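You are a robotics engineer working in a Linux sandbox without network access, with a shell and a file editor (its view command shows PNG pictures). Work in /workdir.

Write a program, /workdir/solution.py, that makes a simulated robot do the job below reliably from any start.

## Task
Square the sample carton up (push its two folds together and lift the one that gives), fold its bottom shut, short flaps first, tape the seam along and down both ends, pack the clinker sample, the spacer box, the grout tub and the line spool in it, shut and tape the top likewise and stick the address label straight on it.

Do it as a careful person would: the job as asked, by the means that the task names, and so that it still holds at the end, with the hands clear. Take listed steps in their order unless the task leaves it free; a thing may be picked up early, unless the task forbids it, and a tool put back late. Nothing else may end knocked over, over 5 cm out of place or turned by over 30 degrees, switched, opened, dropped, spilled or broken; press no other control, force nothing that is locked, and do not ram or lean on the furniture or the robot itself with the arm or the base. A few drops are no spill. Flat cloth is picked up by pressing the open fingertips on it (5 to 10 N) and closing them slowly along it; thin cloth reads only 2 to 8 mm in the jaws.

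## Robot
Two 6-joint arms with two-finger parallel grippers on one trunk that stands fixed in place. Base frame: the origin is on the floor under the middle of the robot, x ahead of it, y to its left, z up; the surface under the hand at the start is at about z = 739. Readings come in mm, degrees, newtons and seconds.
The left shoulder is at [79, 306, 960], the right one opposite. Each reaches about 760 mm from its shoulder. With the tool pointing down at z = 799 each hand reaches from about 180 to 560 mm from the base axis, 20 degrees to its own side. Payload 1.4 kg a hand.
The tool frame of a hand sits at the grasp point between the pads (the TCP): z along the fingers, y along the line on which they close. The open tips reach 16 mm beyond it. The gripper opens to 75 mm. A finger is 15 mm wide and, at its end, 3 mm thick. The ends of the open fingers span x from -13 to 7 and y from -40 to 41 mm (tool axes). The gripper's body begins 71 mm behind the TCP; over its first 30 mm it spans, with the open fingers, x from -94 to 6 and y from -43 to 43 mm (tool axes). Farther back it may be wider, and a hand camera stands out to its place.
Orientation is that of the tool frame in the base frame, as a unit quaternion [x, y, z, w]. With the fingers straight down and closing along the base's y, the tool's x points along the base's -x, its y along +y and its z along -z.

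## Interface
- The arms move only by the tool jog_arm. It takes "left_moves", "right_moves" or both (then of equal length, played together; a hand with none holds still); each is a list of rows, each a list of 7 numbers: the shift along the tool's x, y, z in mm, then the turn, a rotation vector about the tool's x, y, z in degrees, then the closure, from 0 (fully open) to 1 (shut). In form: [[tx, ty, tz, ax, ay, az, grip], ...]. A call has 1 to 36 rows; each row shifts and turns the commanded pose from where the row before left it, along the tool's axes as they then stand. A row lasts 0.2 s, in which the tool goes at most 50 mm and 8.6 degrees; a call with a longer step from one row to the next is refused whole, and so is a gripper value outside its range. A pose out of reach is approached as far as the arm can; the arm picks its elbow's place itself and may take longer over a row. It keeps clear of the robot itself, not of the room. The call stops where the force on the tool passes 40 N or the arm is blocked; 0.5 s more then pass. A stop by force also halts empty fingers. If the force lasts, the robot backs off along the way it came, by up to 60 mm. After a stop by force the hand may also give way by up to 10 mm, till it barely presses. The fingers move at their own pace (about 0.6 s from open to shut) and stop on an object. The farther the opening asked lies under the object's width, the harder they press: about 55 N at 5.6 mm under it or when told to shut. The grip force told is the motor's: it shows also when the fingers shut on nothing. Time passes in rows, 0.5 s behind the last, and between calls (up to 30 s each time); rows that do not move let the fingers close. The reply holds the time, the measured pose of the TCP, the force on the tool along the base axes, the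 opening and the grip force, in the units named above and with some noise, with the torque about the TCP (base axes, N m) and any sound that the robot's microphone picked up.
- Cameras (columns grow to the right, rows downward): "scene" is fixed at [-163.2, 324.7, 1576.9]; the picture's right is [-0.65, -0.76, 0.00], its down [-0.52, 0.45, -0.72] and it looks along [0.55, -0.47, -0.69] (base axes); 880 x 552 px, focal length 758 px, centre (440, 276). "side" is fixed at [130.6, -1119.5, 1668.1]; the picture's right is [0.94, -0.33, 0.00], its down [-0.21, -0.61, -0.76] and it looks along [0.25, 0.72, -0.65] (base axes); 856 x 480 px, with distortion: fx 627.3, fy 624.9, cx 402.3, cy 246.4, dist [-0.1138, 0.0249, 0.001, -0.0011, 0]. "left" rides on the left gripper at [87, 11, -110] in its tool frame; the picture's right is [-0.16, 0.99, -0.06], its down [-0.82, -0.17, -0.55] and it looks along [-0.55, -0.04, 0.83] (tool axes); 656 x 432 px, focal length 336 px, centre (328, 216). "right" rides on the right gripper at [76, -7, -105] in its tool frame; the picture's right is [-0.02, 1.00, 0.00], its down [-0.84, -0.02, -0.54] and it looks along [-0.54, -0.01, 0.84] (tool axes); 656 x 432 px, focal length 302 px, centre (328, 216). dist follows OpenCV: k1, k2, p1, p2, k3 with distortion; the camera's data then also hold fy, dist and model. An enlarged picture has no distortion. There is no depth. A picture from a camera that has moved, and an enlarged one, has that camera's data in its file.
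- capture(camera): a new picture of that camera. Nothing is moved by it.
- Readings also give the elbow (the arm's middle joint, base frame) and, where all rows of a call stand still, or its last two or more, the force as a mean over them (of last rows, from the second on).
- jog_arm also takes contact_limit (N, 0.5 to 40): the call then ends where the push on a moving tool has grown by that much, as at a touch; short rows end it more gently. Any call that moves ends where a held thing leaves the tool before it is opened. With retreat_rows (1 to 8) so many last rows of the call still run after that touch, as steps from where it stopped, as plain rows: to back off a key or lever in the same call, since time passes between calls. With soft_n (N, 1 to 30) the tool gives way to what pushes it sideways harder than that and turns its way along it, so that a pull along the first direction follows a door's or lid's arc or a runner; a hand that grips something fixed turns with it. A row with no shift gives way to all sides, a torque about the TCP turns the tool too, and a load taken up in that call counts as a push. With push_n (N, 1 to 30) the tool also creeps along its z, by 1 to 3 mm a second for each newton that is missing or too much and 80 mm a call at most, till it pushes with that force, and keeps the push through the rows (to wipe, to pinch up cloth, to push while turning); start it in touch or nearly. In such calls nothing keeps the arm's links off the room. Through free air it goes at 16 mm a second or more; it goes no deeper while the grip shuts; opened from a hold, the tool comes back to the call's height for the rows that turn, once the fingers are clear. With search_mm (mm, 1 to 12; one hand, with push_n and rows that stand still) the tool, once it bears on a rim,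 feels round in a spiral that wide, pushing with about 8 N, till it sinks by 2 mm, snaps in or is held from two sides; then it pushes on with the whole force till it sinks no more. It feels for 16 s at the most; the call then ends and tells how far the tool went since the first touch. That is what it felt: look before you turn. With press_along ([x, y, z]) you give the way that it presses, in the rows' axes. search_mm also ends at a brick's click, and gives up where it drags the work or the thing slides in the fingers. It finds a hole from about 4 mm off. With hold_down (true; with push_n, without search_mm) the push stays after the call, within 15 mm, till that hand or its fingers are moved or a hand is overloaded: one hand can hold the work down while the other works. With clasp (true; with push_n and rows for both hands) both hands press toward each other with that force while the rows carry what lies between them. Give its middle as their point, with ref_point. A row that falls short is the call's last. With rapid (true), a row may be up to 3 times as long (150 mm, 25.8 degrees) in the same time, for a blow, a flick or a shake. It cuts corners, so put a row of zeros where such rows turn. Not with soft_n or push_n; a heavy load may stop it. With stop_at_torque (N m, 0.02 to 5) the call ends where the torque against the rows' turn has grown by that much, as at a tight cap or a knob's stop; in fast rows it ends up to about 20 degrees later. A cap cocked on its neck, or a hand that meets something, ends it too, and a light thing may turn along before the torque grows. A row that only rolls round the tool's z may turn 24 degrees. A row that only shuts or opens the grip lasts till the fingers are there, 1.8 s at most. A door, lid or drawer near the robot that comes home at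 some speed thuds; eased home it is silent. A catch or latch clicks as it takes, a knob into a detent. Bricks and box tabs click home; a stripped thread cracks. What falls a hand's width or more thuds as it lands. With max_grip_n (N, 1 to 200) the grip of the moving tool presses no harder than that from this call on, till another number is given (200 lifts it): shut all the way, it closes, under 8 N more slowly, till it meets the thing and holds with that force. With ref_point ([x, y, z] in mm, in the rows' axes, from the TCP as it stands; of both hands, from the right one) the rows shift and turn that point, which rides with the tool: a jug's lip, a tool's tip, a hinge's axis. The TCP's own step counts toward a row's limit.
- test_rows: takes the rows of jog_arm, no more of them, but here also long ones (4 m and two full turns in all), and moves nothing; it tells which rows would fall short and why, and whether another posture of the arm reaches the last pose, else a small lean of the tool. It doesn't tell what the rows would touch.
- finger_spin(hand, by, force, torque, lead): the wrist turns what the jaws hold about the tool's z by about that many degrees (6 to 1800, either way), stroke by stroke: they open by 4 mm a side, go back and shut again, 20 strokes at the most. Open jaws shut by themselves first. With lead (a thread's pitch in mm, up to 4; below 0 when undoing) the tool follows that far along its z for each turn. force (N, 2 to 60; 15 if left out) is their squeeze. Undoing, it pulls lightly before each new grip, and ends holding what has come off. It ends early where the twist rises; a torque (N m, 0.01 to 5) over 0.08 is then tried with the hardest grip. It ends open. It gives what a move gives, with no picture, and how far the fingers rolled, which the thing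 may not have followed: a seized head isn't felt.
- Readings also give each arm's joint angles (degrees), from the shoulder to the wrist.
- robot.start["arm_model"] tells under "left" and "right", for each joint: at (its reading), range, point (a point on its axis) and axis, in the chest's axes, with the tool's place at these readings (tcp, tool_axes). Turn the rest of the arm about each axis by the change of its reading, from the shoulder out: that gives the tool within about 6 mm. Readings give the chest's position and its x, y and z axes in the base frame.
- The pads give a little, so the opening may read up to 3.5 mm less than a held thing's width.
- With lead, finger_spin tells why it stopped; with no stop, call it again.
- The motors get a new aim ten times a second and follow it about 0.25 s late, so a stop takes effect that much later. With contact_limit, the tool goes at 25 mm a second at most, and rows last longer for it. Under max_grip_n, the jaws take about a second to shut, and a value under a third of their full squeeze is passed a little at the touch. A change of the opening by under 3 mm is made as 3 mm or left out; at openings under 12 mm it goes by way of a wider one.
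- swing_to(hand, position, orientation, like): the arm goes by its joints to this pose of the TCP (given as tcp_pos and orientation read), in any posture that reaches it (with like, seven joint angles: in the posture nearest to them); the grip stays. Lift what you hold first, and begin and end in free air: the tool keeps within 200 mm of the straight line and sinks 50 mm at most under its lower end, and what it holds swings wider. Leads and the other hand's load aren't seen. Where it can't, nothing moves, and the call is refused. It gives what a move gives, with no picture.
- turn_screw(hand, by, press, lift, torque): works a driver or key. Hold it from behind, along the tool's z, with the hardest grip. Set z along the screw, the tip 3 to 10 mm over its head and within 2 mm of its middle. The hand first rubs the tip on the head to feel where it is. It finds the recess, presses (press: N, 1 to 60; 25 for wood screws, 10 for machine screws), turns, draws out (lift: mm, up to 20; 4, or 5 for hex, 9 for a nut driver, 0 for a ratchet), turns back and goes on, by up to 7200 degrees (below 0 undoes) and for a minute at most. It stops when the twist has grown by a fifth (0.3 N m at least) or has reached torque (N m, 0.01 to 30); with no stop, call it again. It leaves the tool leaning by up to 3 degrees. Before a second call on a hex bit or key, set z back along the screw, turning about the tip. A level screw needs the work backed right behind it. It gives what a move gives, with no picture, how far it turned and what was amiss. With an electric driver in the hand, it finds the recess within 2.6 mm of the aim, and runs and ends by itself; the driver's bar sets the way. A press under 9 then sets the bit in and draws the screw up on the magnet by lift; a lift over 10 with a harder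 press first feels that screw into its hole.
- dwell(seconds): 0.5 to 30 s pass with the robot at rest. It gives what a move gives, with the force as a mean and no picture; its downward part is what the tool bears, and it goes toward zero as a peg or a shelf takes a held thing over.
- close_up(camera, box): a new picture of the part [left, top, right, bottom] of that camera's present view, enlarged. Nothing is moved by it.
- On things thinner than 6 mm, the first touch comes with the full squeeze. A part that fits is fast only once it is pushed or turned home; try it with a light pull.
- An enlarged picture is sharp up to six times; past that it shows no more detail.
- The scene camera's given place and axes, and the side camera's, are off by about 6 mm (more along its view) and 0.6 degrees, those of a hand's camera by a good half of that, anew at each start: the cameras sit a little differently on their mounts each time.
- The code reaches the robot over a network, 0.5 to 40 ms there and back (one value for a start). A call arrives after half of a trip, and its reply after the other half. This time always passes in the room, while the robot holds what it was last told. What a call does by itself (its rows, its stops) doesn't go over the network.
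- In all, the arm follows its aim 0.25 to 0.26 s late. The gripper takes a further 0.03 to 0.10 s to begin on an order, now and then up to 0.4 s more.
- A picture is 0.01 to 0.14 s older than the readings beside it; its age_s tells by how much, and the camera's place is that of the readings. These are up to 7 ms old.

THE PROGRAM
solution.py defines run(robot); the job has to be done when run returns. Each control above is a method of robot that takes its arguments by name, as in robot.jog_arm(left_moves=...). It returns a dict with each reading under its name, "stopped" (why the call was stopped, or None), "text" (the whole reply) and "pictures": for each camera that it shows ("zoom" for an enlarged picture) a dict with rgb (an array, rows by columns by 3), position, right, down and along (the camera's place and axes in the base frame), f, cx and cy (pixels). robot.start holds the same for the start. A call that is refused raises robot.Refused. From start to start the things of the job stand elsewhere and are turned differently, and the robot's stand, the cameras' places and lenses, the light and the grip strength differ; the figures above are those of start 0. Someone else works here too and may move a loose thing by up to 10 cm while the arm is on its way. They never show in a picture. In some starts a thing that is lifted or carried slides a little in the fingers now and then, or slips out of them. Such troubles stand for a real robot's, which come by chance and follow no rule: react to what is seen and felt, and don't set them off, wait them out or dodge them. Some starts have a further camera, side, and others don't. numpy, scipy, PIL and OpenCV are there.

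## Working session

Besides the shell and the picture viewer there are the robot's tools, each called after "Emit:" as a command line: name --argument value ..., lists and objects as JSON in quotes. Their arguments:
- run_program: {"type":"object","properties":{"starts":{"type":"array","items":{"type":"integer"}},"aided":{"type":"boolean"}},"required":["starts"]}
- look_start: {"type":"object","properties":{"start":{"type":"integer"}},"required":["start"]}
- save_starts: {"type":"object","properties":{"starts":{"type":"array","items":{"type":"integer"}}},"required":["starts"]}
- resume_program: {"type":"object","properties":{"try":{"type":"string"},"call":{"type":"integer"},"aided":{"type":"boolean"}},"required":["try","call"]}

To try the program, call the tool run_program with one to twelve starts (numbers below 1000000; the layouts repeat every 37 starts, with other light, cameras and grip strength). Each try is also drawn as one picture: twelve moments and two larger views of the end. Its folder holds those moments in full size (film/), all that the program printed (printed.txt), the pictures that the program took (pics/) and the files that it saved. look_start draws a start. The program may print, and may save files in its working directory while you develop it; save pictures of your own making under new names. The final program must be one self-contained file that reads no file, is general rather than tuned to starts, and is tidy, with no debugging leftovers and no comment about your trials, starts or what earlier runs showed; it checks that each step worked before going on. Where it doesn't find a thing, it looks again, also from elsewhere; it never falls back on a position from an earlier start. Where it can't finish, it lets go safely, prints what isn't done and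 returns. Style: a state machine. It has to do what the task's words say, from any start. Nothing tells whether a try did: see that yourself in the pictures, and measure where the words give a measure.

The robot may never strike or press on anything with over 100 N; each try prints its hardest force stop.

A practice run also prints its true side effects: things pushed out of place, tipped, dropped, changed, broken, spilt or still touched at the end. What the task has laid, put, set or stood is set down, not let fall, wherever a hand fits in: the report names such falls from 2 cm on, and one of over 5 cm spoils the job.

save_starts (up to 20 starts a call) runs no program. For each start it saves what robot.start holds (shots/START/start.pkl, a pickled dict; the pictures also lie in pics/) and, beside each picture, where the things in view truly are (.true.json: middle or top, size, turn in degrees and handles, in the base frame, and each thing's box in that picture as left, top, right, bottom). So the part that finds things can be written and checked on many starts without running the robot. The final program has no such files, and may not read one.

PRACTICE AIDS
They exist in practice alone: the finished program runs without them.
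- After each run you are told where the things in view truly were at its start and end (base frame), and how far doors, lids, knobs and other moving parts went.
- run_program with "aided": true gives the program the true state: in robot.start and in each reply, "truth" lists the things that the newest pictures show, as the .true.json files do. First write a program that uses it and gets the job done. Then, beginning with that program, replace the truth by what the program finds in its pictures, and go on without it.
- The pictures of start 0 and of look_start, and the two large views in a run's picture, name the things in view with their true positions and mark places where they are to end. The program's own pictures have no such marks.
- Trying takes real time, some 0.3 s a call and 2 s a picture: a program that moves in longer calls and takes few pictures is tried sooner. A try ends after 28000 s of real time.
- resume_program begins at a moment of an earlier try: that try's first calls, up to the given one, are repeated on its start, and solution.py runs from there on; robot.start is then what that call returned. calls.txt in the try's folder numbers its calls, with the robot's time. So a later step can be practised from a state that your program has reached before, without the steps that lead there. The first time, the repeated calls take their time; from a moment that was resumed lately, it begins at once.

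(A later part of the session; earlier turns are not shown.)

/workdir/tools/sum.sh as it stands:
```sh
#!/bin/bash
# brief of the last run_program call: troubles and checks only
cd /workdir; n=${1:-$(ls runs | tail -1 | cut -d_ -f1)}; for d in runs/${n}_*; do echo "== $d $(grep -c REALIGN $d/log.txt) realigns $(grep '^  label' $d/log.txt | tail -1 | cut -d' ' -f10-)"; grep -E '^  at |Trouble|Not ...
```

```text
start 266: the program ran to its end; ended at 1773 s after 1575 calls; force stops 0; side effects: none; picture: runs/102_start266/film.png
truly, at the start (base frame, mm): sample carton middle [446.0, -208.0, 750.0], turned -85.0 degrees; clinker sample middle [425.0, -16.0, 761.0], turned 24.0 degrees; sample carton inside top [402.0, -211.0, 832.0], turned -85.0 degrees; spacer box middle [412.0, 145.0, 766.0], turned -28.0 degrees; grout tub middle [379.0, 54.0, 769.0], turned 20.0 degrees; line spool middle [340.0, 284.0, 765.0], turned 153.0 degrees; address label middle [592.0, 49.0, 823.0], turned -83.0 degrees; sample carton left bottom flap middle [357.0, -185.0, 757.0], turned to 0.0 degrees (shut 90.0, open 0.0); sample carton front bottom flap middle [355.0, -215.0, 750.0], turned to 0.0 degrees (shut 90.0, open 0.0); sample carton left wall middle [444.0, -178.0, 757.0], turned to 2.0 degrees (shut 90.0, open 0.0); sample carton back bottom flap middle [368.0, -374.0, 760.0], turned to 0.0 degrees (shut 90.0, open 0.0); sample carton back wall middle [459.0, -367.0, 760.0], turned to 178.0 degrees (shut 90.0, open 0.0); sample carton left top flap middle [531.0, -171.0, 757.0], turned to 0.0 degrees (shut 90.0, open 0.0); sample carton front top flap middle [537.0, -200.0, 750.0], turned to 0.0 degrees (shut 90.0, open 0.0); sample carton back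 top flap middle [550.0, -360.0, 760.0], turned to 0.0 degrees (shut 90.0, open 0.0); crayon pack middle [528.0, 286.0, 759.0], turned 39.0 degrees
truly, at the end (base frame, mm): sample carton middle [522.0, -209.0, 801.0], turned -59.0 degrees; clinker sample middle [414.0, -245.0, 768.0], turned -59.0 degrees; sample carton inside top [452.0, -251.0, 756.0], turned -59.0 degrees; spacer box middle [486.0, -235.0, 773.0], turned 121.0 degrees; grout tub middle [475.0, -322.0, 776.0], turned -10.0 degrees; line spool middle [445.0, -168.0, 773.0], turned -88.0 degrees; address label middle [417.0, -269.0, 853.0], turned -147.0 degrees; sample carton back wall middle [379.0, -290.0, 801.0], turned to 88.8 degrees (shut 90.0, open 0.0); sample carton back top flap middle [414.0, -269.0, 851.0], turned to 90.2 degrees (shut 90.0, open 0.0); sample carton right top flap middle [488.0, -310.0, 848.0], turned to 89.9 degrees (shut 90.0, open 0.0); crayon pack middle [528.0, 286.0, 759.0], turned 39.0 degrees; sample carton right wall middle [508.0, -346.0, 801.0], turned to 91.2 degrees (shut 90.0, open 0.0); sample carton back bottom flap middle [414.0, -269.0, 750.0], turned to 90.0 degrees (shut 90.0, open 0.0); sample carton left top flap middle [413.0, -189.0, 848.0], turned to 89.9 degrees (shut 90.0, open 0.0); sample carton front top flap middle [487.0, -230.0, 851.0], turned to 90.2 degrees (shut 90.0, open 0.0); sample carton left wall middle [393.0, -154.0, 801.0], turned to 91.2 degrees (shut 90.0, open 0.0)
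truly, parts that move: sample carton left bottom flap turns from 90 (shut) to 0 (open) degrees: 0 at the start, -1.8 to 127 on the way, 89.7 at the end; sample carton front bottom flap turns from 90 (shut) to 0 (open) degrees: 0 at the start, -21.5 to 90.3 on the way, 90 at the end; sample carton left wall turns from 90 (shut) to 0 (open) degrees: 2 at the start, 2 to 135 on the way, 91.2 at the end; sample carton back bottom flap turns from 90 (shut) to 0 (open) degrees: 0 at the start, -20.5 to 90.3 on the way, 90 at the end; sample carton back wall turns from 90 (shut) to 0 (open) degrees: 178 at the start, 45 to 178 on the way, 88.8 at the end; sample carton left top flap turns from 90 (shut) to 0 (open) degrees: 0 at the start, -0.1 to 120.7 on the way, 89.9 at the end; sample carton front top flap turns from 90 (shut) to 0 (open) degrees: 0 at the start, -20.7 to 90.3 on the way, 90.2 at the end; sample carton back top flap turns from 90 (shut) to 0 (open) degrees: 0 at the start, -21.2 to 90.3 on the way, 90.2 at the end

start 267: the program ran to its end; ended at 1606 s after 1325 calls; force stops 0; side effects: none; picture: runs/102_start267/film.png
truly, at the start (base frame, mm): sample carton middle [491.0, -177.0, 750.0], turned -91.0 degrees; clinker sample middle [323.0, 209.0, 760.0], turned -66.0 degrees; sample carton inside top [446.0, -176.0, 831.0], turned -91.0 degrees; spacer box middle [331.0, 61.0, 765.0], turned 113.0 degrees; grout tub middle [419.0, 5.0, 767.0], turned -176.0 degrees; line spool middle [427.0, 152.0, 765.0], turned -72.0 degrees; address label middle [567.0, 73.0, 823.0], turned -70.0 degrees; sample carton left bottom flap middle [404.0, -145.0, 756.0], turned to 0.0 degrees (shut 90.0, open 0.0); sample carton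 front bottom flap middle [399.0, -175.0, 750.0], turned to 0.0 degrees (shut 90.0, open 0.0); sample carton left wall middle [491.0, -146.0, 756.0], turned to 2.0 degrees (shut 90.0, open 0.0); sample carton back bottom flap middle [397.0, -335.0, 759.0], turned to 0.0 degrees (shut 90.0, open 0.0); crayon pack middle [501.0, 240.0, 758.0], turned 1.0 degrees; sample carton right bottom flap middle [400.0, -365.0, 753.0], turned to -0.0 degrees (shut 90.0, open 0.0); label feeder middle [592.0, 82.0, 785.0], turned -70.0 degrees; sample carton back wall middle [488.0, -336.0, 759.0], turned to 178.0 degrees (shut 90.0, open 0.0); sample carton left top flap middle [579.0, -148.0, 756.0], turned to 0.0 degrees (shut 90.0, open 0.0)
truly, at the end (base frame, mm): sample carton middle [539.0, -181.0, 800.0], turned -56.0 degrees; clinker sample middle [431.0, -215.0, 767.0], turned -57.0 degrees; sample carton inside top [471.0, -227.0, 756.0], turned -56.0 degrees; spacer box middle [504.0, -206.0, 772.0], turned 123.0 degrees; grout tub middle [494.0, -287.0, 774.0], turned -128.0 degrees; line spool middle [461.0, -137.0, 772.0], turned 20.0 degrees; address label middle [438.0, -245.0, 853.0], turned -146.0 degrees; sample carton back wall middle [400.0, -268.0, 800.0], turned to 87.8 degrees (shut 90.0, open 0.0); sample carton back top flap middle [433.0, -245.0, 851.0], turned to 90.2 degrees (shut 90.0, open 0.0); crayon pack middle [501.0, 240.0, 758.0], turned 1.0 degrees; sample carton right top flap middle [510.0, -283.0, 847.0], turned to 89.9 degrees (shut 90.0, open 0.0); red tape gun middle [513.0, -616.0, 777.0], turned 18.0 degrees; sample carton back bottom flap middle [433.0, -245.0, 750.0], turned to 90.0 degrees (shut 90.0, open 0.0); sample carton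 right wall middle [532.0, -317.0, 800.0], turned to 92.2 degrees (shut 90.0, open 0.0); sample carton left top flap middle [428.0, -166.0, 847.0], turned to 89.9 degrees (shut 90.0, open 0.0); sample carton front top flap middle [505.0, -204.0, 851.0], turned to 90.2 degrees (shut 90.0, open 0.0)
truly, parts that move: sample carton left bottom flap turns from 90 (shut) to 0 (open) degrees: 0 at the start, 0 to 127 on the way, 89.7 at the end; sample carton front bottom flap turns from 90 (shut) to 0 (open) degrees: 0 at the start, -21.7 to 90.3 on the way, 90 at the end; sample carton left wall turns from 90 (shut) to 0 (open) degrees: 2 at the start, 2 to 135 on the way, 92.2 at the end; sample carton back bottom flap turns from 90 (shut) to 0 (open) degrees: 0 at the start, -20.7 to 90.3 on the way, 90 at the end; sample carton right bottom flap turns from 90 (shut) to 0 (open) degrees: -0 at the start, -2.2 to 124.1 on the way, 89.7 at the end; sample carton back wall turns from 90 (shut) to 0 (open) degrees: 178 at the start, 45 to 178 on the way, 87.8 at the end; sample carton left top flap turns from 90 (shut) to 0 (open) degrees: 0 at the start, 0 to 119.7 on the way, 89.9 at the end; sample carton right wall turns from 90 (shut) to 0 (open) degrees: 2 at the start, 2 to 135 on the way, 92.2 at the end

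start 268: the program ran to its end; ended at 613 s after 576 calls; force stops 0; side effects: none; picture: runs/102_start268/film.png
truly, at the start (base frame, mm): sample carton middle [509.0, -81.0, 732.0], turned -82.0 degrees; clinker sample middle [296.0, 51.0, 744.0], turned -109.0 degrees; sample carton inside top [464.0, -86.0, 814.0], turned -82.0 degrees; spacer box middle [412.0, 55.0, 747.0], turned 90.0 degrees; grout tub middle [392.0, 218.0, 750.0], turned -121.0 degrees; line spool middle [292.0, 308.0, 748.0], turned -2.0 degrees; address label middle [529.0, 172.0, 806.0], turned -83.0 degrees; label feeder middle [555.0, 175.0, 768.0], turned -83.0 degrees; sample carton left bottom flap middle [418.0, -62.0, 739.0], turned to 0.0 degrees (shut 90.0, open 0.0); sample carton front bottom flap middle [418.0, -93.0, 732.0], turned to 0.0 degrees (shut 90.0, open 0.0); crayon pack middle [464.0, 387.0, 742.0], turned -23.0 degrees; sample carton back bottom flap middle [439.0, -251.0, 742.0], turned to 0.0 degrees (shut 90.0, open 0.0); sample carton left wall middle [505.0, -51.0, 739.0], turned to 2.0 degrees (shut 90.0, open 0.0); sample carton right bottom flap middle [447.0, -280.0, 735.0], turned to -0.0 degrees (shut 90.0, open 0.0); sample carton back wall middle [530.0, -239.0, 742.0], turned to 178.0 degrees (shut 90.0, open 0.0); sample carton left top flap middle [591.0, -39.0, 739.0], turned to 0.0 degrees (shut 90.0, open 0.0)
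truly, at the end (base frame, mm): 
truly, parts that move: sample carton left bottom flap turns from 90 (shut) to 0 (open) degrees: 0 at the start, 0 to 0 on the way, 0 at the end; sample carton front bottom flap turns from 90 (shut) to 0 (open) degrees: 0 at the start, 0 to 0 on the way, 0 at the end; sample carton back bottom flap turns from 90 (shut) to 0 (open) degrees: 0 at the start, 0 to 0 on the way, 0 at the end; sample carton left wall turns from 90 (shut) to 0 (open) degrees: 2 at the start, 2 to 2 on the way, 2 at the end; sample carton right bottom flap turns from 90 (shut) to 0 (open) degrees: -0 at the start, -0 to -0 on the way, -0 at the end; sample carton back wall turns from 90 (shut) to 0 (open) degrees: 178 at the start, 178 to 178 on the way, 178 at the end; sample carton left top flap turns from 90 (shut) to 0 (open) degrees: 0 at the start, 0 to 0 on the way, 0 at the end; sample carton right wall turns from 90 (shut) to 0 (open) degrees: 2 at the start, 2 to 2 on the way, 2 at the end

start 269: the program ran to its end; ended at 2313 s after 1956 calls; force stops 0; side effects: none; picture: runs/102_start269/film.png
truly, at the start (base frame, mm): sample carton middle [472.0, -97.0, 751.0], turned -98.0 degrees; clinker sample middle [367.0, 250.0, 763.0], turned -42.0 degrees; sample carton inside top [428.0, -92.0, 833.0], turned -98.0 degrees; spacer box middle [301.0, 75.0, 766.0], turned 179.0 degrees; grout tub middle [533.0, 246.0, 770.0], turned 175.0 degrees; line spool middle [276.0, 165.0, 768.0], turned 136.0 degrees; address label middle [497.0, 136.0, 825.0], turned -85.0 degrees; sample carton front bottom flap middle [382.0, -85.0, 751.0], turned to 0.0 degrees (shut 90.0, open 0.0); sample carton left bottom flap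 middle [390.0, -56.0, 758.0], turned to 0.0 degrees (shut 90.0, open 0.0); sample carton back bottom flap middle [361.0, -244.0, 761.0], turned to 0.0 degrees (shut 90.0, open 0.0); sample carton right bottom flap middle [361.0, -274.0, 754.0], turned to -0.0 degrees (shut 90.0, open 0.0); sample carton left wall middle [476.0, -67.0, 758.0], turned to 2.0 degrees (shut 90.0, open 0.0); sample carton back wall middle [451.0, -256.0, 761.0], turned to 178.0 degrees (shut 90.0, open 0.0); sample carton right wall middle [447.0, -286.0, 754.0], turned to 2.0 degrees (shut 90.0, open 0.0); sample carton left top flap middle [563.0, -79.0, 758.0], turned to 0.0 degrees (shut 90.0, open 0.0); sample carton front top flap middle [563.0, -109.0, 751.0], turned to 0.0 degrees (shut 90.0, open 0.0)
truly, at the end (base frame, mm): sample carton middle [540.0, -183.0, 802.0], turned -57.0 degrees; sample carton inside top [471.0, -227.0, 757.0], turned -57.0 degrees; spacer box middle [507.0, -209.0, 773.0], turned -57.0 degrees; grout tub middle [501.0, -297.0, 777.0], turned 43.0 degrees; line spool middle [467.0, -147.0, 775.0], turned 123.0 degrees; address label middle [437.0, -245.0, 854.0], turned -147.0 degrees; crayon pack middle [472.0, 350.0, 761.0], turned 11.0 degrees; red tape gun middle [445.0, -518.0, 779.0], turned -40.0 degrees; sample carton back wall middle [400.0, -268.0, 802.0], turned to 88.6 degrees (shut 90.0, open 0.0); sample carton back top flap middle [434.0, -246.0, 852.0], turned to 90.2 degrees (shut 90.0, open 0.0); spare tape roll middle [449.0, -688.0, 774.0], turned -89.0 degrees; sample carton right top flap middle [510.0, -285.0, 849.0], turned to 89.9 degrees (shut 90.0, open 0.0); sample carton back bottom flap middle [434.0, -246.0, 751.0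], turned to 90.0 degrees (shut 90.0, open 0.0); sample carton right wall middle [531.0, -320.0, 802.0], turned to 91.4 degrees (shut 90.0, open 0.0); label feeder middle [523.0, 138.0, 787.0], turned -85.0 degrees; sample carton left top flap middle [430.0, -166.0, 849.0], turned to 89.9 degrees (shut 90.0, open 0.0)
truly, parts that move: sample carton front bottom flap turns from 90 (shut) to 0 (open) degrees: 0 at the start, -21.1 to 90.3 on the way, 90 at the end; sample carton left bottom flap turns from 90 (shut) to 0 (open) degrees: 0 at the start, -10 to 126.8 on the way, 89.7 at the end; sample carton back bottom flap turns from 90 (shut) to 0 (open) degrees: 0 at the start, -21 to 90.3 on the way, 90 at the end; sample carton right bottom flap turns from 90 (shut) to 0 (open) degrees: -0 at the start, -0.4 to 125.2 on the way, 89.7 at the end; sample carton left wall turns from 90 (shut) to 0 (open) degrees: 2 at the start, 2 to 135 on the way, 91.4 at the end; sample carton back wall turns from 90 (shut) to 0 (open) degrees: 178 at the start, 45 to 178 on the way, 88.6 at the end; sample carton right wall turns from 90 (shut) to 0 (open) degrees: 2 at the start, 2 to 135 on the way, 91.4 at the end; sample carton left top flap turns from 90 (shut) to 0 (open) degrees: 0 at the start, -3.1 to 123.8 on the way, 89.9 at the end

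start 270: the program ran to its end; ended at 1942 s after 1673 calls; force stops 0; side effects: none; picture: runs/102_start270/film.png
truly, at the start (base frame, mm): sample carton middle [478.0, -327.0, 751.0], turned -115.0 degrees; clinker sample middle [379.0, -92.0, 761.0], turned 147.0 degrees; sample carton inside top [438.0, -308.0, 832.0], turned -115.0 degrees; spacer box middle [494.0, -112.0, 766.0], turned -123.0 degrees; grout tub middle [387.0, 4.0, 768.0], turned 99.0 degrees; line spool middle [494.0, -3.0, 767.0], turned 144.0 degrees; address label middle [598.0, -109.0, 824.0], turned -98.0 degrees; sample carton front bottom flap middle [396.0, -288.0, 751.0], turned to 0.0 degrees (shut 90.0, open 0.0); sample carton left bottom flap middle [412.0, -263.0, 757.0], turned to 0.0 degrees (shut 90.0, open 0.0); sample carton back bottom flap middle [327.0, -433.0, 760.0], turned to 0.0 degrees (shut 90.0, open 0.0); sample carton left wall middle [491.0, -300.0, 757.0], turned to 2.0 degrees (shut 90.0, open 0.0); sample carton back wall middle [410.0, -472.0, 760.0], turned to 178.0 degrees (shut 90.0, open 0.0); sample carton left top flap middle [570.0, -337.0, 757.0], turned to 0.0 degrees (shut 90.0, open 0.0); sample carton front top flap middle [561.0, -366.0, 751.0], turned to 0.0 degrees (shut 90.0, open 0.0); sample carton back top flap middle [492.0, -511.0, 760.0], turned to 0.0 degrees (shut 90.0, open 0.0); label feeder middle [624.0, -113.0, 786.0], turned -98.0 degrees
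truly, at the end (base frame, mm): sample carton middle [510.0, -213.0, 801.0], turned -58.0 degrees; clinker sample middle [401.0, -247.0, 768.0], turned -59.0 degrees; sample carton inside top [441.0, -256.0, 757.0], turned -58.0 degrees; spacer box middle [474.0, -238.0, 773.0], turned -58.0 degrees; grout tub middle [465.0, -320.0, 775.0], turned 40.0 degrees; line spool middle [432.0, -168.0, 774.0], turned -95.0 degrees; address label middle [406.0, -274.0, 854.0], turned -149.0 degrees; sample carton back wall middle [368.0, -294.0, 801.0], turned to 87.8 degrees (shut 90.0, open 0.0); sample carton back top flap middle [402.0, -272.0, 852.0], turned to 90.2 degrees (shut 90.0, open 0.0); sample carton right top flap middle [478.0, -313.0, 848.0], turned to 89.9 degrees (shut 90.0, open 0.0); sample carton back bottom flap middle [402.0, -272.0, 751.0], turned to 90.0 degrees (shut 90.0, open 0.0); sample carton right wall middle [498.0, -348.0, 801.0], turned to 92.2 degrees (shut 90.0, open 0.0); sample carton left top flap middle [400.0, -194.0, 848.0], turned to 89.9 degrees (shut 90.0, open 0.0); sample carton front top flap middle [476.0, -234.0, 852.0], turned to 90.2 degrees (shut 90.0, open 0.0); red tape gun middle [473.0, -711.0, 778.0], turned -18.0 degrees; sample carton left wall middle [380.0, -158.0, 801.0], turned to 92.2 degrees (shut 90.0, open 0.0)
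truly, parts that move: sample carton front bottom flap turns from 90 (shut) to 0 (open) degrees: 0 at the start, -21.8 to 90.3 on the way, 90 at the end; sample carton left bottom flap turns from 90 (shut) to 0 (open) degrees: 0 at the start, -0.1 to 126.5 on the way, 89.7 at the end; sample carton back bottom flap turns from 90 (shut) to 0 (open) degrees: 0 at the start, -20.2 to 90.3 on the way, 90 at the end; sample carton left wall turns from 90 (shut) to 0 (open) degrees: 2 at the start, 2 to 135 on the way, 92.2 at the end; sample carton back wall turns from 90 (shut) to 0 (open) degrees: 178 at the start, 45 to 178 on the way, 87.8 at the end; sample carton left top flap turns from 90 (shut) to 0 (open) degrees: 0 at the start, 0 to 122 on the way, 89.9 at the end; sample carton front top flap turns from 90 (shut) to 0 (open) degrees: 0 at the start, -20.4 to 90.3 on the way, 90.2 at the end; sample carton back top flap turns from 90 (shut) to 0 (open) degrees: 0 at the start, -20.9 to 90.3 on the way, 90.2 at the end

start 271: the program ran to its end; ended at 1745 s after 1490 calls; force stops 0; side effects: none; picture: runs/102_start271/film.png
truly, at the start (base frame, mm): sample carton middle [385.0, -173.0, 747.0], turned -101.0 degrees; clinker sample middle [256.0, 38.0, 759.0], turned 93.0 degrees; sample carton inside top [341.0, -164.0, 829.0], turned -101.0 degrees; spacer box middle [399.0, 6.0, 763.0], turned -115.0 degrees; grout tub middle [269.0, 143.0, 765.0], turned 172.0 degrees; line spool middle [298.0, 273.0, 762.0], turned -78.0 degrees; address label middle [512.0, 56.0, 821.0], turned -87.0 degrees; sample carton left bottom flap middle [305.0, -126.0, 754.0], turned to 0.0 degrees (shut 90.0, open 0.0); sample carton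 front bottom flap middle [296.0, -155.0, 747.0], turned to 0.0 degrees (shut 90.0, open 0.0); sample carton left wall middle [391.0, -143.0, 754.0], turned to 2.0 degrees (shut 90.0, open 0.0); sample carton back bottom flap middle [265.0, -312.0, 757.0], turned to 0.0 degrees (shut 90.0, open 0.0); sample carton left top flap middle [477.0, -160.0, 754.0], turned to 0.0 degrees (shut 90.0, open 0.0); sample carton front top flap middle [475.0, -190.0, 747.0], turned to 0.0 degrees (shut 90.0, open 0.0); sample carton back wall middle [354.0, -330.0, 757.0], turned to 178.0 degrees (shut 90.0, open 0.0); sample carton right bottom flap middle [263.0, -342.0, 750.0], turned to -0.0 degrees (shut 90.0, open 0.0); crayon pack middle [457.0, 258.0, 757.0], turned 28.0 degrees
truly, at the end (base frame, mm): sample carton middle [492.0, -87.0, 865.0], turned -59.0 degrees; clinker sample middle [383.0, -117.0, 775.0], turned 121.0 degrees; sample carton inside top [446.0, -115.0, 789.0], turned -59.0 degrees; spacer box middle [437.0, -125.0, 801.0], turned 118.0 degrees; grout tub middle [435.0, -207.0, 781.0], turned 2.0 degrees; line spool middle [402.0, -66.0, 800.0], turned 72.0 degrees; address label middle [512.0, 56.0, 821.0], turned -87.0 degrees; crayon pack middle [457.0, 258.0, 757.0], turned 28.0 degrees; red tape gun middle [402.0, -668.0, 775.0], turned 11.0 degrees; sample carton right top flap middle [447.0, -193.0, 871.0], turned to 89.9 degrees (shut 90.0, open 0.0); sample carton back top flap middle [375.0, -150.0, 855.0], turned to 90.2 degrees (shut 90.0, open 0.0); sample carton back wall middle [363.0, -157.0, 792.0], turned to 87.8 degrees (shut 90.0, open 0.0); sample carton right wall middle [485.0, -218.0, 829.0], turned to 92.2 degrees (shut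 90.0, open 0.0); spare tape roll middle [473.0, -773.0, 769.0], turned -87.0 degrees; sample carton front top flap middle [441.0, -118.0, 892.0], turned to 90.2 degrees (shut 90.0, open 0.0)
truly, parts that move: sample carton left bottom flap turns from 90 (shut) to 0 (open) degrees: 0 at the start, -1 to 127.5 on the way, 89.7 at the end; sample carton front bottom flap turns from 90 (shut) to 0 (open) degrees: 0 at the start, -20.9 to 90.3 on the way, 89.9 at the end; sample carton left wall turns from 90 (shut) to 0 (open) degrees: 2 at the start, 2 to 135 on the way, 92.2 at the end; sample carton back bottom flap turns from 90 (shut) to 0 (open) degrees: 0 at the start, -20.4 to 90.3 on the way, 89.9 at the end; sample carton left top flap turns from 90 (shut) to 0 (open) degrees: 0 at the start, 0 to 122.4 on the way, 89.9 at the end; sample carton front top flap turns from 90 (shut) to 0 (open) degrees: 0 at the start, -20.8 to 90.3 on the way, 90.2 at the end; sample carton back wall turns from 90 (shut) to 0 (open) degrees: 178 at the start, 45 to 178 on the way, 87.8 at the end; sample carton right bottom flap turns from 90 (shut) to 0 (open) degrees: -0 at the start, -0 to 125.1 on the way, 89.7 at the end
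```

```bash
cd /workdir && tools/sum.sh 102 2>&1 | cut -c1-220 | head -120
```

```text
== runs/102_start260 3 realigns 
1   at pack>bring>take! pack the spacer box: the right hand did not get the spacer box
1   at pack>bring>approach! pack the spacer box: no hand can get at the spacer box
1   at pack>park>bring>take! pack the spacer box: the left hand does not get down round the spacer box
4   at pack>park>bring>take! pack the spacer box: the right hand does not get down round the spacer box
1 Not done: pack the spacer box; shut and tape the top; stick the label on; put the tape gun back
== runs/102_start261 2 realigns q0.57 true None
== runs/102_start262 4 realigns q0.53 true None
== runs/102_start263 4 realigns q0.53 true None
1   at pack>bring>take! pack the line spool: the right hand did not get the line spool
2   at recover>inspect>watch>travel! pack the line spool: the right hand finds no free way to [ 315. -327.  289.]
1    >> # 981 the right forearm leant on something, up to 4 N 
== runs/102_start264 4 realigns q0.47 true None
1   at pack>park>bring>put>jog! pack the spacer box: stopped in row 4 (left hand): the held thing left the tool; the commanded pose is now the measured one
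== runs/102_start265 4 realigns q0.42 true None
== runs/102_start266 2 realigns q0.57 true None
== runs/102_start267 3 realigns q0.43 true None
== runs/102_start268 0 realigns 
5   at clear>park>bring>approach! square the carton up: no hand can get at the spacer box
1   at square! square the carton up: a fingertip slid off its fold
1   at clear>park>bring>take! square the carton up: the left hand does not get down round the spacer box
1 Not done: square the carton up; shut and tape the bottom; pack the grout tub; pack the line spool; pack the clinker sample; pack t
== runs/102_start269 4 realigns q0.37 true None
3   at square! square the carton up: a fingertip slid off its fold
== runs/102_start270 3 realigns q0.51 true None
1   at tape>travel>jog! shut and tape the bottom: stopped in row 11 (right hand): the held thing left the tool; the commanded pose is now the measured o
== runs/102_start271 5 realigns 
1   at tape>leave! shut and tape the top: the left hand is caught
7   at recover>inspect>follow! shut and tape the top: the carton is not as expected
1 Not done: shut and tape the top; stick the label on; put the tape gun back
```

```bash
cd /workdir && wc -l src/*.py && cat tools/final.py && ls runs | tail -15
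```

```text
   146 src/a_base.py
   204 src/b_arm.py
    63 src/c_view.py
   294 src/d_rig.py
   135 src/e_calib.py
   157 src/f_find.py
   119 src/g_things.py
   232 src/h_poses.py
   221 src/i_scene.py
   207 src/j_porter.py
   129 src/j_squaring.py
   718 src/k_job.py
  2625 total
# builds the clean program: final.py [target]  (default solution.py)
import glob,re,sys
text=''.join(open(f).read() for f in sorted(glob.glob('/workdir/src/*.py')))
dev=re.compile(r"^\s*(probe\(self|seen_(slip|label|push)\(|print\('  |self\.quality = )")
text=''.join(l for l in text.splitlines(True) if not dev.match(l))
text+='\n\ndef run(robot):\n    Job(robot).run()\n'
compile(text,'solution.py','exec')
open(sys.argv[1] if sys.argv[1:] else '/workdir/solution.py','w').write(text); print(len(text.splitlines()),'lines')
100_start246
101_start242
101_start258
102_start260
102_start261
102_start262
102_start263
102_start264
102_start265
102_start266
102_start267
102_start268
102_start269
102_start270
102_start271
```

```bash
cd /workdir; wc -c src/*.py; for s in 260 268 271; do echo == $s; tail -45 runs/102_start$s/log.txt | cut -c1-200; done
```

```text
  3929 src/a_base.py
 10490 src/b_arm.py
  3018 src/c_view.py
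 14472 src/d_rig.py
  7803 src/e_calib.py
  8533 src/f_find.py
  5500 src/g_things.py
 12344 src/h_poses.py
 12274 src/i_scene.py
 11425 src/j_porter.py
  7587 src/j_squaring.py
 36612 src/k_job.py
133987 total
== 260
  at pack>park>bring>take
Trouble in trying to pack the spacer box: the left hand does not get down round the spacer box
1200 RECOVER
  1218 track (482 -201 34) W91 (1 0 -7 -8) q0.49 | true 
1218 PACK
  1229 find spacer box (360 -89 95) q0.39 err (0 0 0)
  miss spacer box right (0 -1) q0.28
  down 0 (0 -7 17) open 27
  down 7 (1 -3 18) open 27
  down -7 (2 -2 17) open 27
  at pack>park>bring>take
Trouble in trying to pack the spacer box: the right hand does not get down round the spacer box
1252 RECOVER
  1272 track (482 -201 34) W91 (1 0 -7 -7) q0.46 | true 
1272 PACK
  1283 find spacer box (359 -90 96) q0.37 err (0 0 0)
  miss spacer box right (0 -2) q0.26
  down 0 (1 -3 18) open 27
  down 7 (1 -2 17) open 27
  down -7 (2 -1 17) open 27
  at pack>park>bring>take
Trouble in trying to pack the spacer box: the right hand does not get down round the spacer box
1302 RECOVER
  1322 track (482 -201 34) W91 (1 0 -7 -7) q0.46 | true 
1322 PACK
  1331 find spacer box (359 -89 95) q0.41 err (0 0 0)
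  miss spacer box right (1 -1) q0.26
  down 0 (0 0 18) open 27
  down 7 (0 -1 18) open 27
  down -7 (1 -1 17) open 27
  at pack>park>bring>take
Trouble in trying to pack the spacer box: the right hand does not get down round the spacer box
1350 RECOVER
  1370 track (482 -201 34) W91 (1 -1 -7 -7) q0.46 | true 
1370 PACK
  1381 find spacer box (359 -89 95) q0.41 err (0 0 0)
  miss spacer box right (0 -1) q0.23
  down 0 (2 -2 18) open 27
  down 7 (1 -1 19) open 27
  down -7 (1 0 17) open 27
  at pack>park>bring>take
Trouble in trying to pack the spacer box: the right hand does not get down round the spacer box
1406 RECOVER
  1426 track (482 -201 34) W91 (2 0 -7 -7) q0.46 | true 
Not done: pack the spacer box; shut and tape the top; stick the label on; put the tape gun back
== 268
  at clear>park>bring>approach
Trouble in trying to square the carton up: no hand can get at the spacer box
328 RECOVER
  344 track (501 -72 9) W2 (0 1 -2 1) q0.63 | true 
  353 find sample carton (501 -72 9) q0.60 err (0 0 0)
353 CLEAR
  at clear>park>bring>approach
Trouble in trying to square the carton up: no hand can get at the spacer box
356 RECOVER
  372 track (502 -72 8) W2 (1 1 -1 1) q0.63 | true 
  381 find sample carton (501 -72 9) q0.61 err (0 0 0)
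381 CLEAR
  at clear>park>bring>approach
Trouble in trying to square the carton up: no hand can get at the spacer box
384 RECOVER
  400 track (502 -72 9) W2 (1 1 -2 1) q0.63 | true 
  409 find sample carton (502 -73 9) q0.59 err (0 0 0)
409 CLEAR
409 SQUARE
  creep -3.0
  creep -2.9
  creep 1.7
  creep -0.4
  at square
Trouble in trying to square the carton up: a fingertip slid off its fold
449 RECOVER
  471 track (499 -35 7) W2 (0 2 -1 0) q0.64 | true 
  480 find sample carton (499 -35 7) q0.59 err (0 0 0)
480 CLEAR
480 DRAW
  490 find clinker sample (219 169 89) q0.49 err (0 0 0)
  499 find sample carton (499 -36 7) q0.59 err (0 0 0)
499 CLEAR
  508 find spacer box (298 44 51) q0.45 err (0 0 0)
  519 find spacer box (298 43 51) q0.43 err (0 0 0)
  miss spacer box left (0 -1) q0.19
  down 0 (6 -7 17) open 24
  down 7 (1 -1 30) open 24
  down -7 (18 -13 18) open 24
  at clear>park>bring>take
Trouble in trying to square the carton up: the left hand does not get down round the spacer box
542 RECOVER
  558 track (499 -35 7) W2 (1 3 -1 0) q0.61 | true 
  567 find sample carton (499 -35 7) q0.55 err (0 0 0)
Not done: square the carton up; shut and tape the bottom; pack the grout tub; pack the line spool; pack the clinker sample; pack the spacer box; shut and tape the top; stick the label on; put the tape
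== 271
1174 REALIGN
  1202 track (468 -227 33) W88 (70 68 -8 -7) q0.50 | true 
1202 READY_GUN
1202 FOLD_SHORT
1202 FOLD_LONG
1255 HOLD_SHUT
  1259 track (468 -227 33) W88 (90 90 90 90) q0.45 | true 
  1280 track (467 -227 34) W88 (90 90 92 92) q0.41 | true 
1280 TAPE
  1286 find tape gun (430 -651 11) q0.72 err (0 0 0)
  miss tape gun right (0 0) q0.70
  down 0 (-1 0 0) open 24
  1308 track (470 -225 33) W88 (90 90 90 90) q0.43 | true 
  slip tape gun (-4 0 1 0 0 0) q0.46 true centre 
  at tape>leave
Trouble in trying to shut and tape the top: the left hand is caught
1352 RECOVER
  1385 track (470 -225 33) W88 (90 90 90 90) q0.26 | true 
  at recover>inspect>follow
Trouble in trying to shut and tape the top: the carton is not as expected
1385 RECOVER
  1401 track (470 -225 33) W88 (90 90 90 90) q0.25 | true 
  at recover>inspect>follow
Trouble in trying to shut and tape the top: the carton is not as expected
1401 RECOVER
  1417 track (470 -225 33) W88 (90 90 90 90) q0.27 | true 
  at recover>inspect>follow
Trouble in trying to shut and tape the top: the carton is not as expected
1417 RECOVER
  1433 track (470 -225 33) W88 (90 90 90 90) q0.21 | true 
  at recover>inspect>follow
Trouble in trying to shut and tape the top: the carton is not as expected
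1433 RECOVER
  1449 track (470 -225 33) W88 (90 90 90 90) q0.27 | true 
  at recover>inspect>follow
Trouble in trying to shut and tape the top: the carton is not as expected
1449 RECOVER
  1465 track (470 -225 33) W88 (90 90 90 90) q0.15 | true 
  at recover>inspect>follow
Trouble in trying to shut and tape the top: the carton is not as expected
1465 RECOVER
  1481 track (470 -225 33) W88 (90 90 90 90) q0.22 | true 
  at recover>inspect>follow
Trouble in trying to shut and tape the top: the carton is not as expected
Not done: shut and tape the top; stick the label on; put the tape gun back
```

```bash
cd /workdir && cat src/j_porter.py
```

```text
# ---------------------------------------------------------------- carrying things

Handling = collections.namedtuple("Handling", "width squeeze weight centre balls grips turns leans")
Transfer = collections.namedtuple("Transfer", "name hand grip take twist put goal site margin")
Site = collections.namedtuple("Site", "places floor descent play enough", defaults=(0.0, (70 * Z, 20 * Z), 10.0, 14.0))
Site.__doc__ = """Where a thing may be set down: places (x, y, yaw), their height, the way down, the jaws' play, the room asked."""
LOADS = {"clinker sample": (30, 2.5), "grout tub": (12, 0.8), "line spool": (15, 0.5), "spacer box": (10, 0.5)}  # squeeze, weight
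REST = {"left": pose((260, 400, 210), pointing(20)), "right": pose((210, -490, 210), pointing(-50))}
WORKING_GRIP = pose((-86, HANDLE[1], 28), pointing(0, 10, 180))
GUN_GRIPS = ((-92, 30, 0), (-86, 45, 0), (-106, 15, 0), (-102, 50, 0), (-96, 40, 180), (-104, -20, 180))  # x, pitch, roll


def outline(blocks, spacing=14):
    """Small balls along the edges of blocks."""
    points = np.vstack([apply(block.frame, edge_marks(block, spacing)[0] * block.half) for block in blocks])
    return np.column_stack([points, np.ones(len(points))])


def handling(name, place):
    """How a thing is held; its centre, its balls and the grips (tool poses) are given from under its middle."""
    if name == GUN:
        grips = [WORKING_GRIP, *(pose((x, HANDLE[1], 28), pointing(0, *angles)) for x, *angles in GUN_GRIPS)]
        return Handling(21, 200, 4.5, vec(-14, -10, 29), carried(pose(29 * Z), gun_balls()), grips, (0,), range(-25, 26, 5))
    width, height = place[-2:]
    tilts = (*sorted(range(-35, 36, 5), key=abs), 45, 55)
    grips = [pose((0, 0, max(height - 7, 22) + abs(tilt) / 9), pointing(0, tilt)) for tilt in tilts]
    return Handling(width, *LOADS[name], height / 2 * Z, outline(KINDS[name].shape(0, 0, 0, *place[3:])[:1]), grips,
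                    range(0, 360, 15 if len(place) == 5 else 180), range(-10, 11, 5))


class Porter:
    """Takes loose things up and sets them down."""

    def __init__(self, rig, scene):
        self.rig, self.scene, self.under_way = rig, scene, None

    def stance(self, hand, name, grip, site, others=()):
        """The best tool pose for holding a thing by a grip at one of a site's places, that place, and its margin."""
        how, blocks = handling(name, self.scene.places[name]), [*self.rig.obstacles("backdrop", name), *others]

        def tools():
            for lean, place, turn in itertools.product(sorted(how.leans, key=abs), site.places, how.turns):
                yield placed(*place[:2], place[2] + turn, site.floor) @ about(grip[:3, 3], lean * X) @ grip, place, lean

        def score(option):
            tool, _, lean = option
            margin = site.enough + 4
            for ups in ((0 * Z, *site.descent), np.linspace(*site.descent[:2], 5)[1:-1]):
                if margin > -3:
                    margin = min(margin, hand.margin([shifted(tool, up) for up in ups], blocks, how.width + site.play))
            return margin - abs(lean) * site.enough / 70

        (tool, place, _), margin = best_of(tools(), score, site.enough)
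        return tool, place, margin

    def pick_up(self, hand, name, grip, place, others=()):
        return self.stance(hand, name, grip, Site([place]), others)

    def plan(self, name, hands, site, grips=None):
        """The best way for one of the hands to bring a thing to a site; at need the shutting jaws twist the gun into line."""
        place = self.scene.places[name]
        twists = (0, -20, 20, -40, 40) if name == GUN and not grips else (0,)

        def transfers():
            for twist, hand, grip in itertools.product(twists, hands, grips or handling(name, place).grips):
                lined_up = apply(placed(*place[:3]) @ about(grip[:3, 3], twist * Z), (0, 0, 0)) + (place[2] + twist) * Z
                take, _, first = self.pick_up(hand, name, grip, lined_up)
                if twist:
                    first = min(first, hand.margin([take], self.rig.things[name][:1], 75), 2 - abs(twist) / 20)
                put, goal, second = self.stance(hand, name, grip, site) if first > -3 else (None, None, first)
                yield Transfer(name, hand, grip, take, twist, put, goal, site, min(first, second))

        return best_of(transfers(), lambda transfer: transfer.margin, site.enough)[0]

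    def approach(self, name, planner):
        """Bring a hand over a thing, look again, and plan anew for as long as the thing turns out to lie elsewhere."""
        for _ in range(4):
            transfer, before = planner(), self.scene.places[name]
            if transfer.margin < -3:
                raise Trouble(f"no hand can get at the {name}")
            hand = transfer.hand
            hand.travel(shifted(transfer.take, 70 * Z), 75)
            hand.settle()
            if self.scene.locate(name, hand) < 6:
                now = self.scene.places[name]
                turn = wrap(now[2] - before[2], 180) if len(KINDS[name].yaws) > 1 else 0
                take = placed(*now[:2], turn) @ inverse(placed(*before[:2], 0)) @ transfer.take
                if gap(hand.tool, take)[0] > 80:
                    hand.travel(shifted(take, 70 * Z))
                return transfer._replace(take=take @ pose(self.scene.miss(name, hand) @ take[:2, 1] * Y))
        raise Trouble(f"the {name} does not stay in its place")

    def take(self, transfer):
        """Lift a thing and return the transfer as it then stands: leaning fingers may hold it level, by two opposite edges."""
        name, hand, grip, tool = transfer[:4]
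        how, slant = handling(name, self.scene.places[name]), abs(tool[2, 1])
        others = self.rig.obstacles("bench", "backdrop", name)
        openings = {play: min(75, how.width + 2 * play + 30 * slant + 0.7 * abs(transfer.twist)) for play in (12, 9, 6)}
        hand.jaws = opening = openings[max(openings, key=lambda play: min(play, hand.margin([tool], others, openings[play])))]
        for aside in (0, 7, -7):
            tool = transfer.take @ pose(aside * Y)
            hand.move(shifted(tool, 45 * Z), step=8)
            hand.settle()
            hand.move(tool, step=10)
            print('  down', aside, I(hand.tool[:3, 3] - tool[:3, 3]), 'open %.0f' % (opening - how.width))
            if hand.tool[2, 3] < tool[2, 3] + 8:
                break
            hand.move(shifted(tool, 60 * Z), step=15)
        else:
            raise Trouble(f"the {hand.side} hand does not get down round the {name}")
        hand.settle()
        hand.grip(0, how.squeeze, hold=3)
        if not -7 < hand.width - how.width < 7 + 20 * slant:
            hand.grip(opening)
            hand.move(shifted(tool, 70 * Z), step=15)
            raise Trouble(f"the {hand.side} hand did not get the {name}")
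        if hand.width - how.width > 5:
            grip = inverse(placed(*self.scene.places[name][:3])) @ tool
            put, goal, _ = self.stance(hand, name, grip, transfer.site)
            transfer = transfer._replace(grip=grip, put=put, goal=goal)
        del self.rig.things[name]
        self.under_way = transfer
        self.hold(name, hand, grip)
        hand.move(shifted(tool, 70 * Z), step=12)
        return transfer

    def hold(self, name, hand, grip):
        how = handling(name, self.scene.places[name])
        hand.carry(carried(inverse(grip), how.balls), how.weight, apply(inverse(grip), how.centre))

    def true_grip(self, transfer):
        """The grip as the cameras show it, for a thing may slide in the fingers."""
        name, hand, grip = transfer[:3]
        blocks, tool = KINDS[name].shape(0, 0, 0, *self.scene.places[name][3:]), hand.tool

        def slid(*slip):
            return grip @ pose(slip[:3], rot(slip[3:]))

        def shape(*slip):
            return [block.moved(tool @ inverse(slid(*slip))) for block in blocks]

        hand.carry()
        views, others = self.scene.glance((tool @ inverse(grip))[:3, 3], 200), self.rig.obstacles("bench", "backdrop")
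        fits = (fit(shape, vec(-slide, 0, 0, 0, 0, 0), (6, 1, 4, 0.5, 4, 0.5), views, others) for slide in range(0, 91, 15))
        (slip, _), quality = best_of(fits, lambda result: result[1], 0.42)
        seen_slip(self, name, slip, quality, views, [block.moved(tool @ inverse(slid(*slip))) for block in blocks], hand, grip)
        grip = slid(*slip) if quality > 0.3 else grip
        self.hold(name, hand, grip)
        return grip

    def put(self, transfer, slack=16):
        """Set a thing down and let go, unless it comes to rest more than the slack above its place."""
        name, hand, site = transfer.name, transfer.hand, transfer.site
        load = carried(transfer.put, hand.load)
        tool = shifted(transfer.put, (site.floor - 1 - (load[:, 2] - load[:, 3]).min()) * Z)
        way = [shifted(tool, up) for up in site.descent]
        hand.travel(way[0], step=25)
        for stop in way[1:]:
            hand.move(stop, step=15)
            hand.settle()
        hand.move(tool, step=6, hold=1)
        if hand.tool[2, 3] > tool[2, 3] + slack:
            raise Trouble(f"something is in the way of the {name}")
        hand.carry()
        hand.move(tool, step=5)
        hand.grip(hand.width + 11, hold=2)
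        self.scene.note(name, (*transfer.goal[:3], *self.scene.places[name][3:]), site.floor)
        self.under_way = None
        hand.move(*way[::-1], step=15)

    def break_off(self):
        """Put a thing that is under way back where it lay, or look for it if it has slipped out."""
        transfer = self.under_way
        name, hand, place = transfer.name, transfer.hand, self.scene.places[transfer.name]
        if hand.width > handling(name, place).width - 8:
            self.put(transfer._replace(put=transfer.take, goal=place, site=Site([place])), 42)
            return
        self.under_way = None
        hand.carry()
        below = hand.tool @ inverse(transfer.grip)
        self.scene.note(name, (*below[:2, 3], heading(below[:, 0]), *place[3:]))
        self.scene.locate(name, hand)

    def bring(self, name, hands, site):
        def planner():
            transfer = self.plan(name, hands, site)
            transfer.hand.other.travel(REST[transfer.hand.other.side])
            return transfer

        transfer = self.take(self.approach(name, planner))
        self.put(transfer)
        return transfer.hand

    def free_places(self, name, places, keep_out):
        """Those of the places (x, y, yaw) where a thing lies on the bench, clear of other things and of some balls."""
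        sizes, others = self.scene.places[name][3:], self.rig.obstacles("bench", "backdrop", name)
        balls, on_bench = handling(name, self.scene.places[name]).balls, inverse(self.scene.edge)
        known = carried(on_bench, outline(self.rig.obstacles("bench", "backdrop")))[:, 1]
        for room, place in itertools.product((20, 9), places):
            there = carried(placed(*place), balls)
            inward, along = carried(on_bench, there).T[:2]
            if 10 < inward.min() and inward.max() < 350 and known.min() < along.min() and along.max() < known.max() + 45:
                way_down = np.vstack([there + (0, 0, up, 0) for up in (0, 25, 50, 75)])
                if block_clearance(way_down, others) > room and block_clearance(keep_out, KINDS[name].shape(*place, *sizes)) > 10:
                    yield place
```

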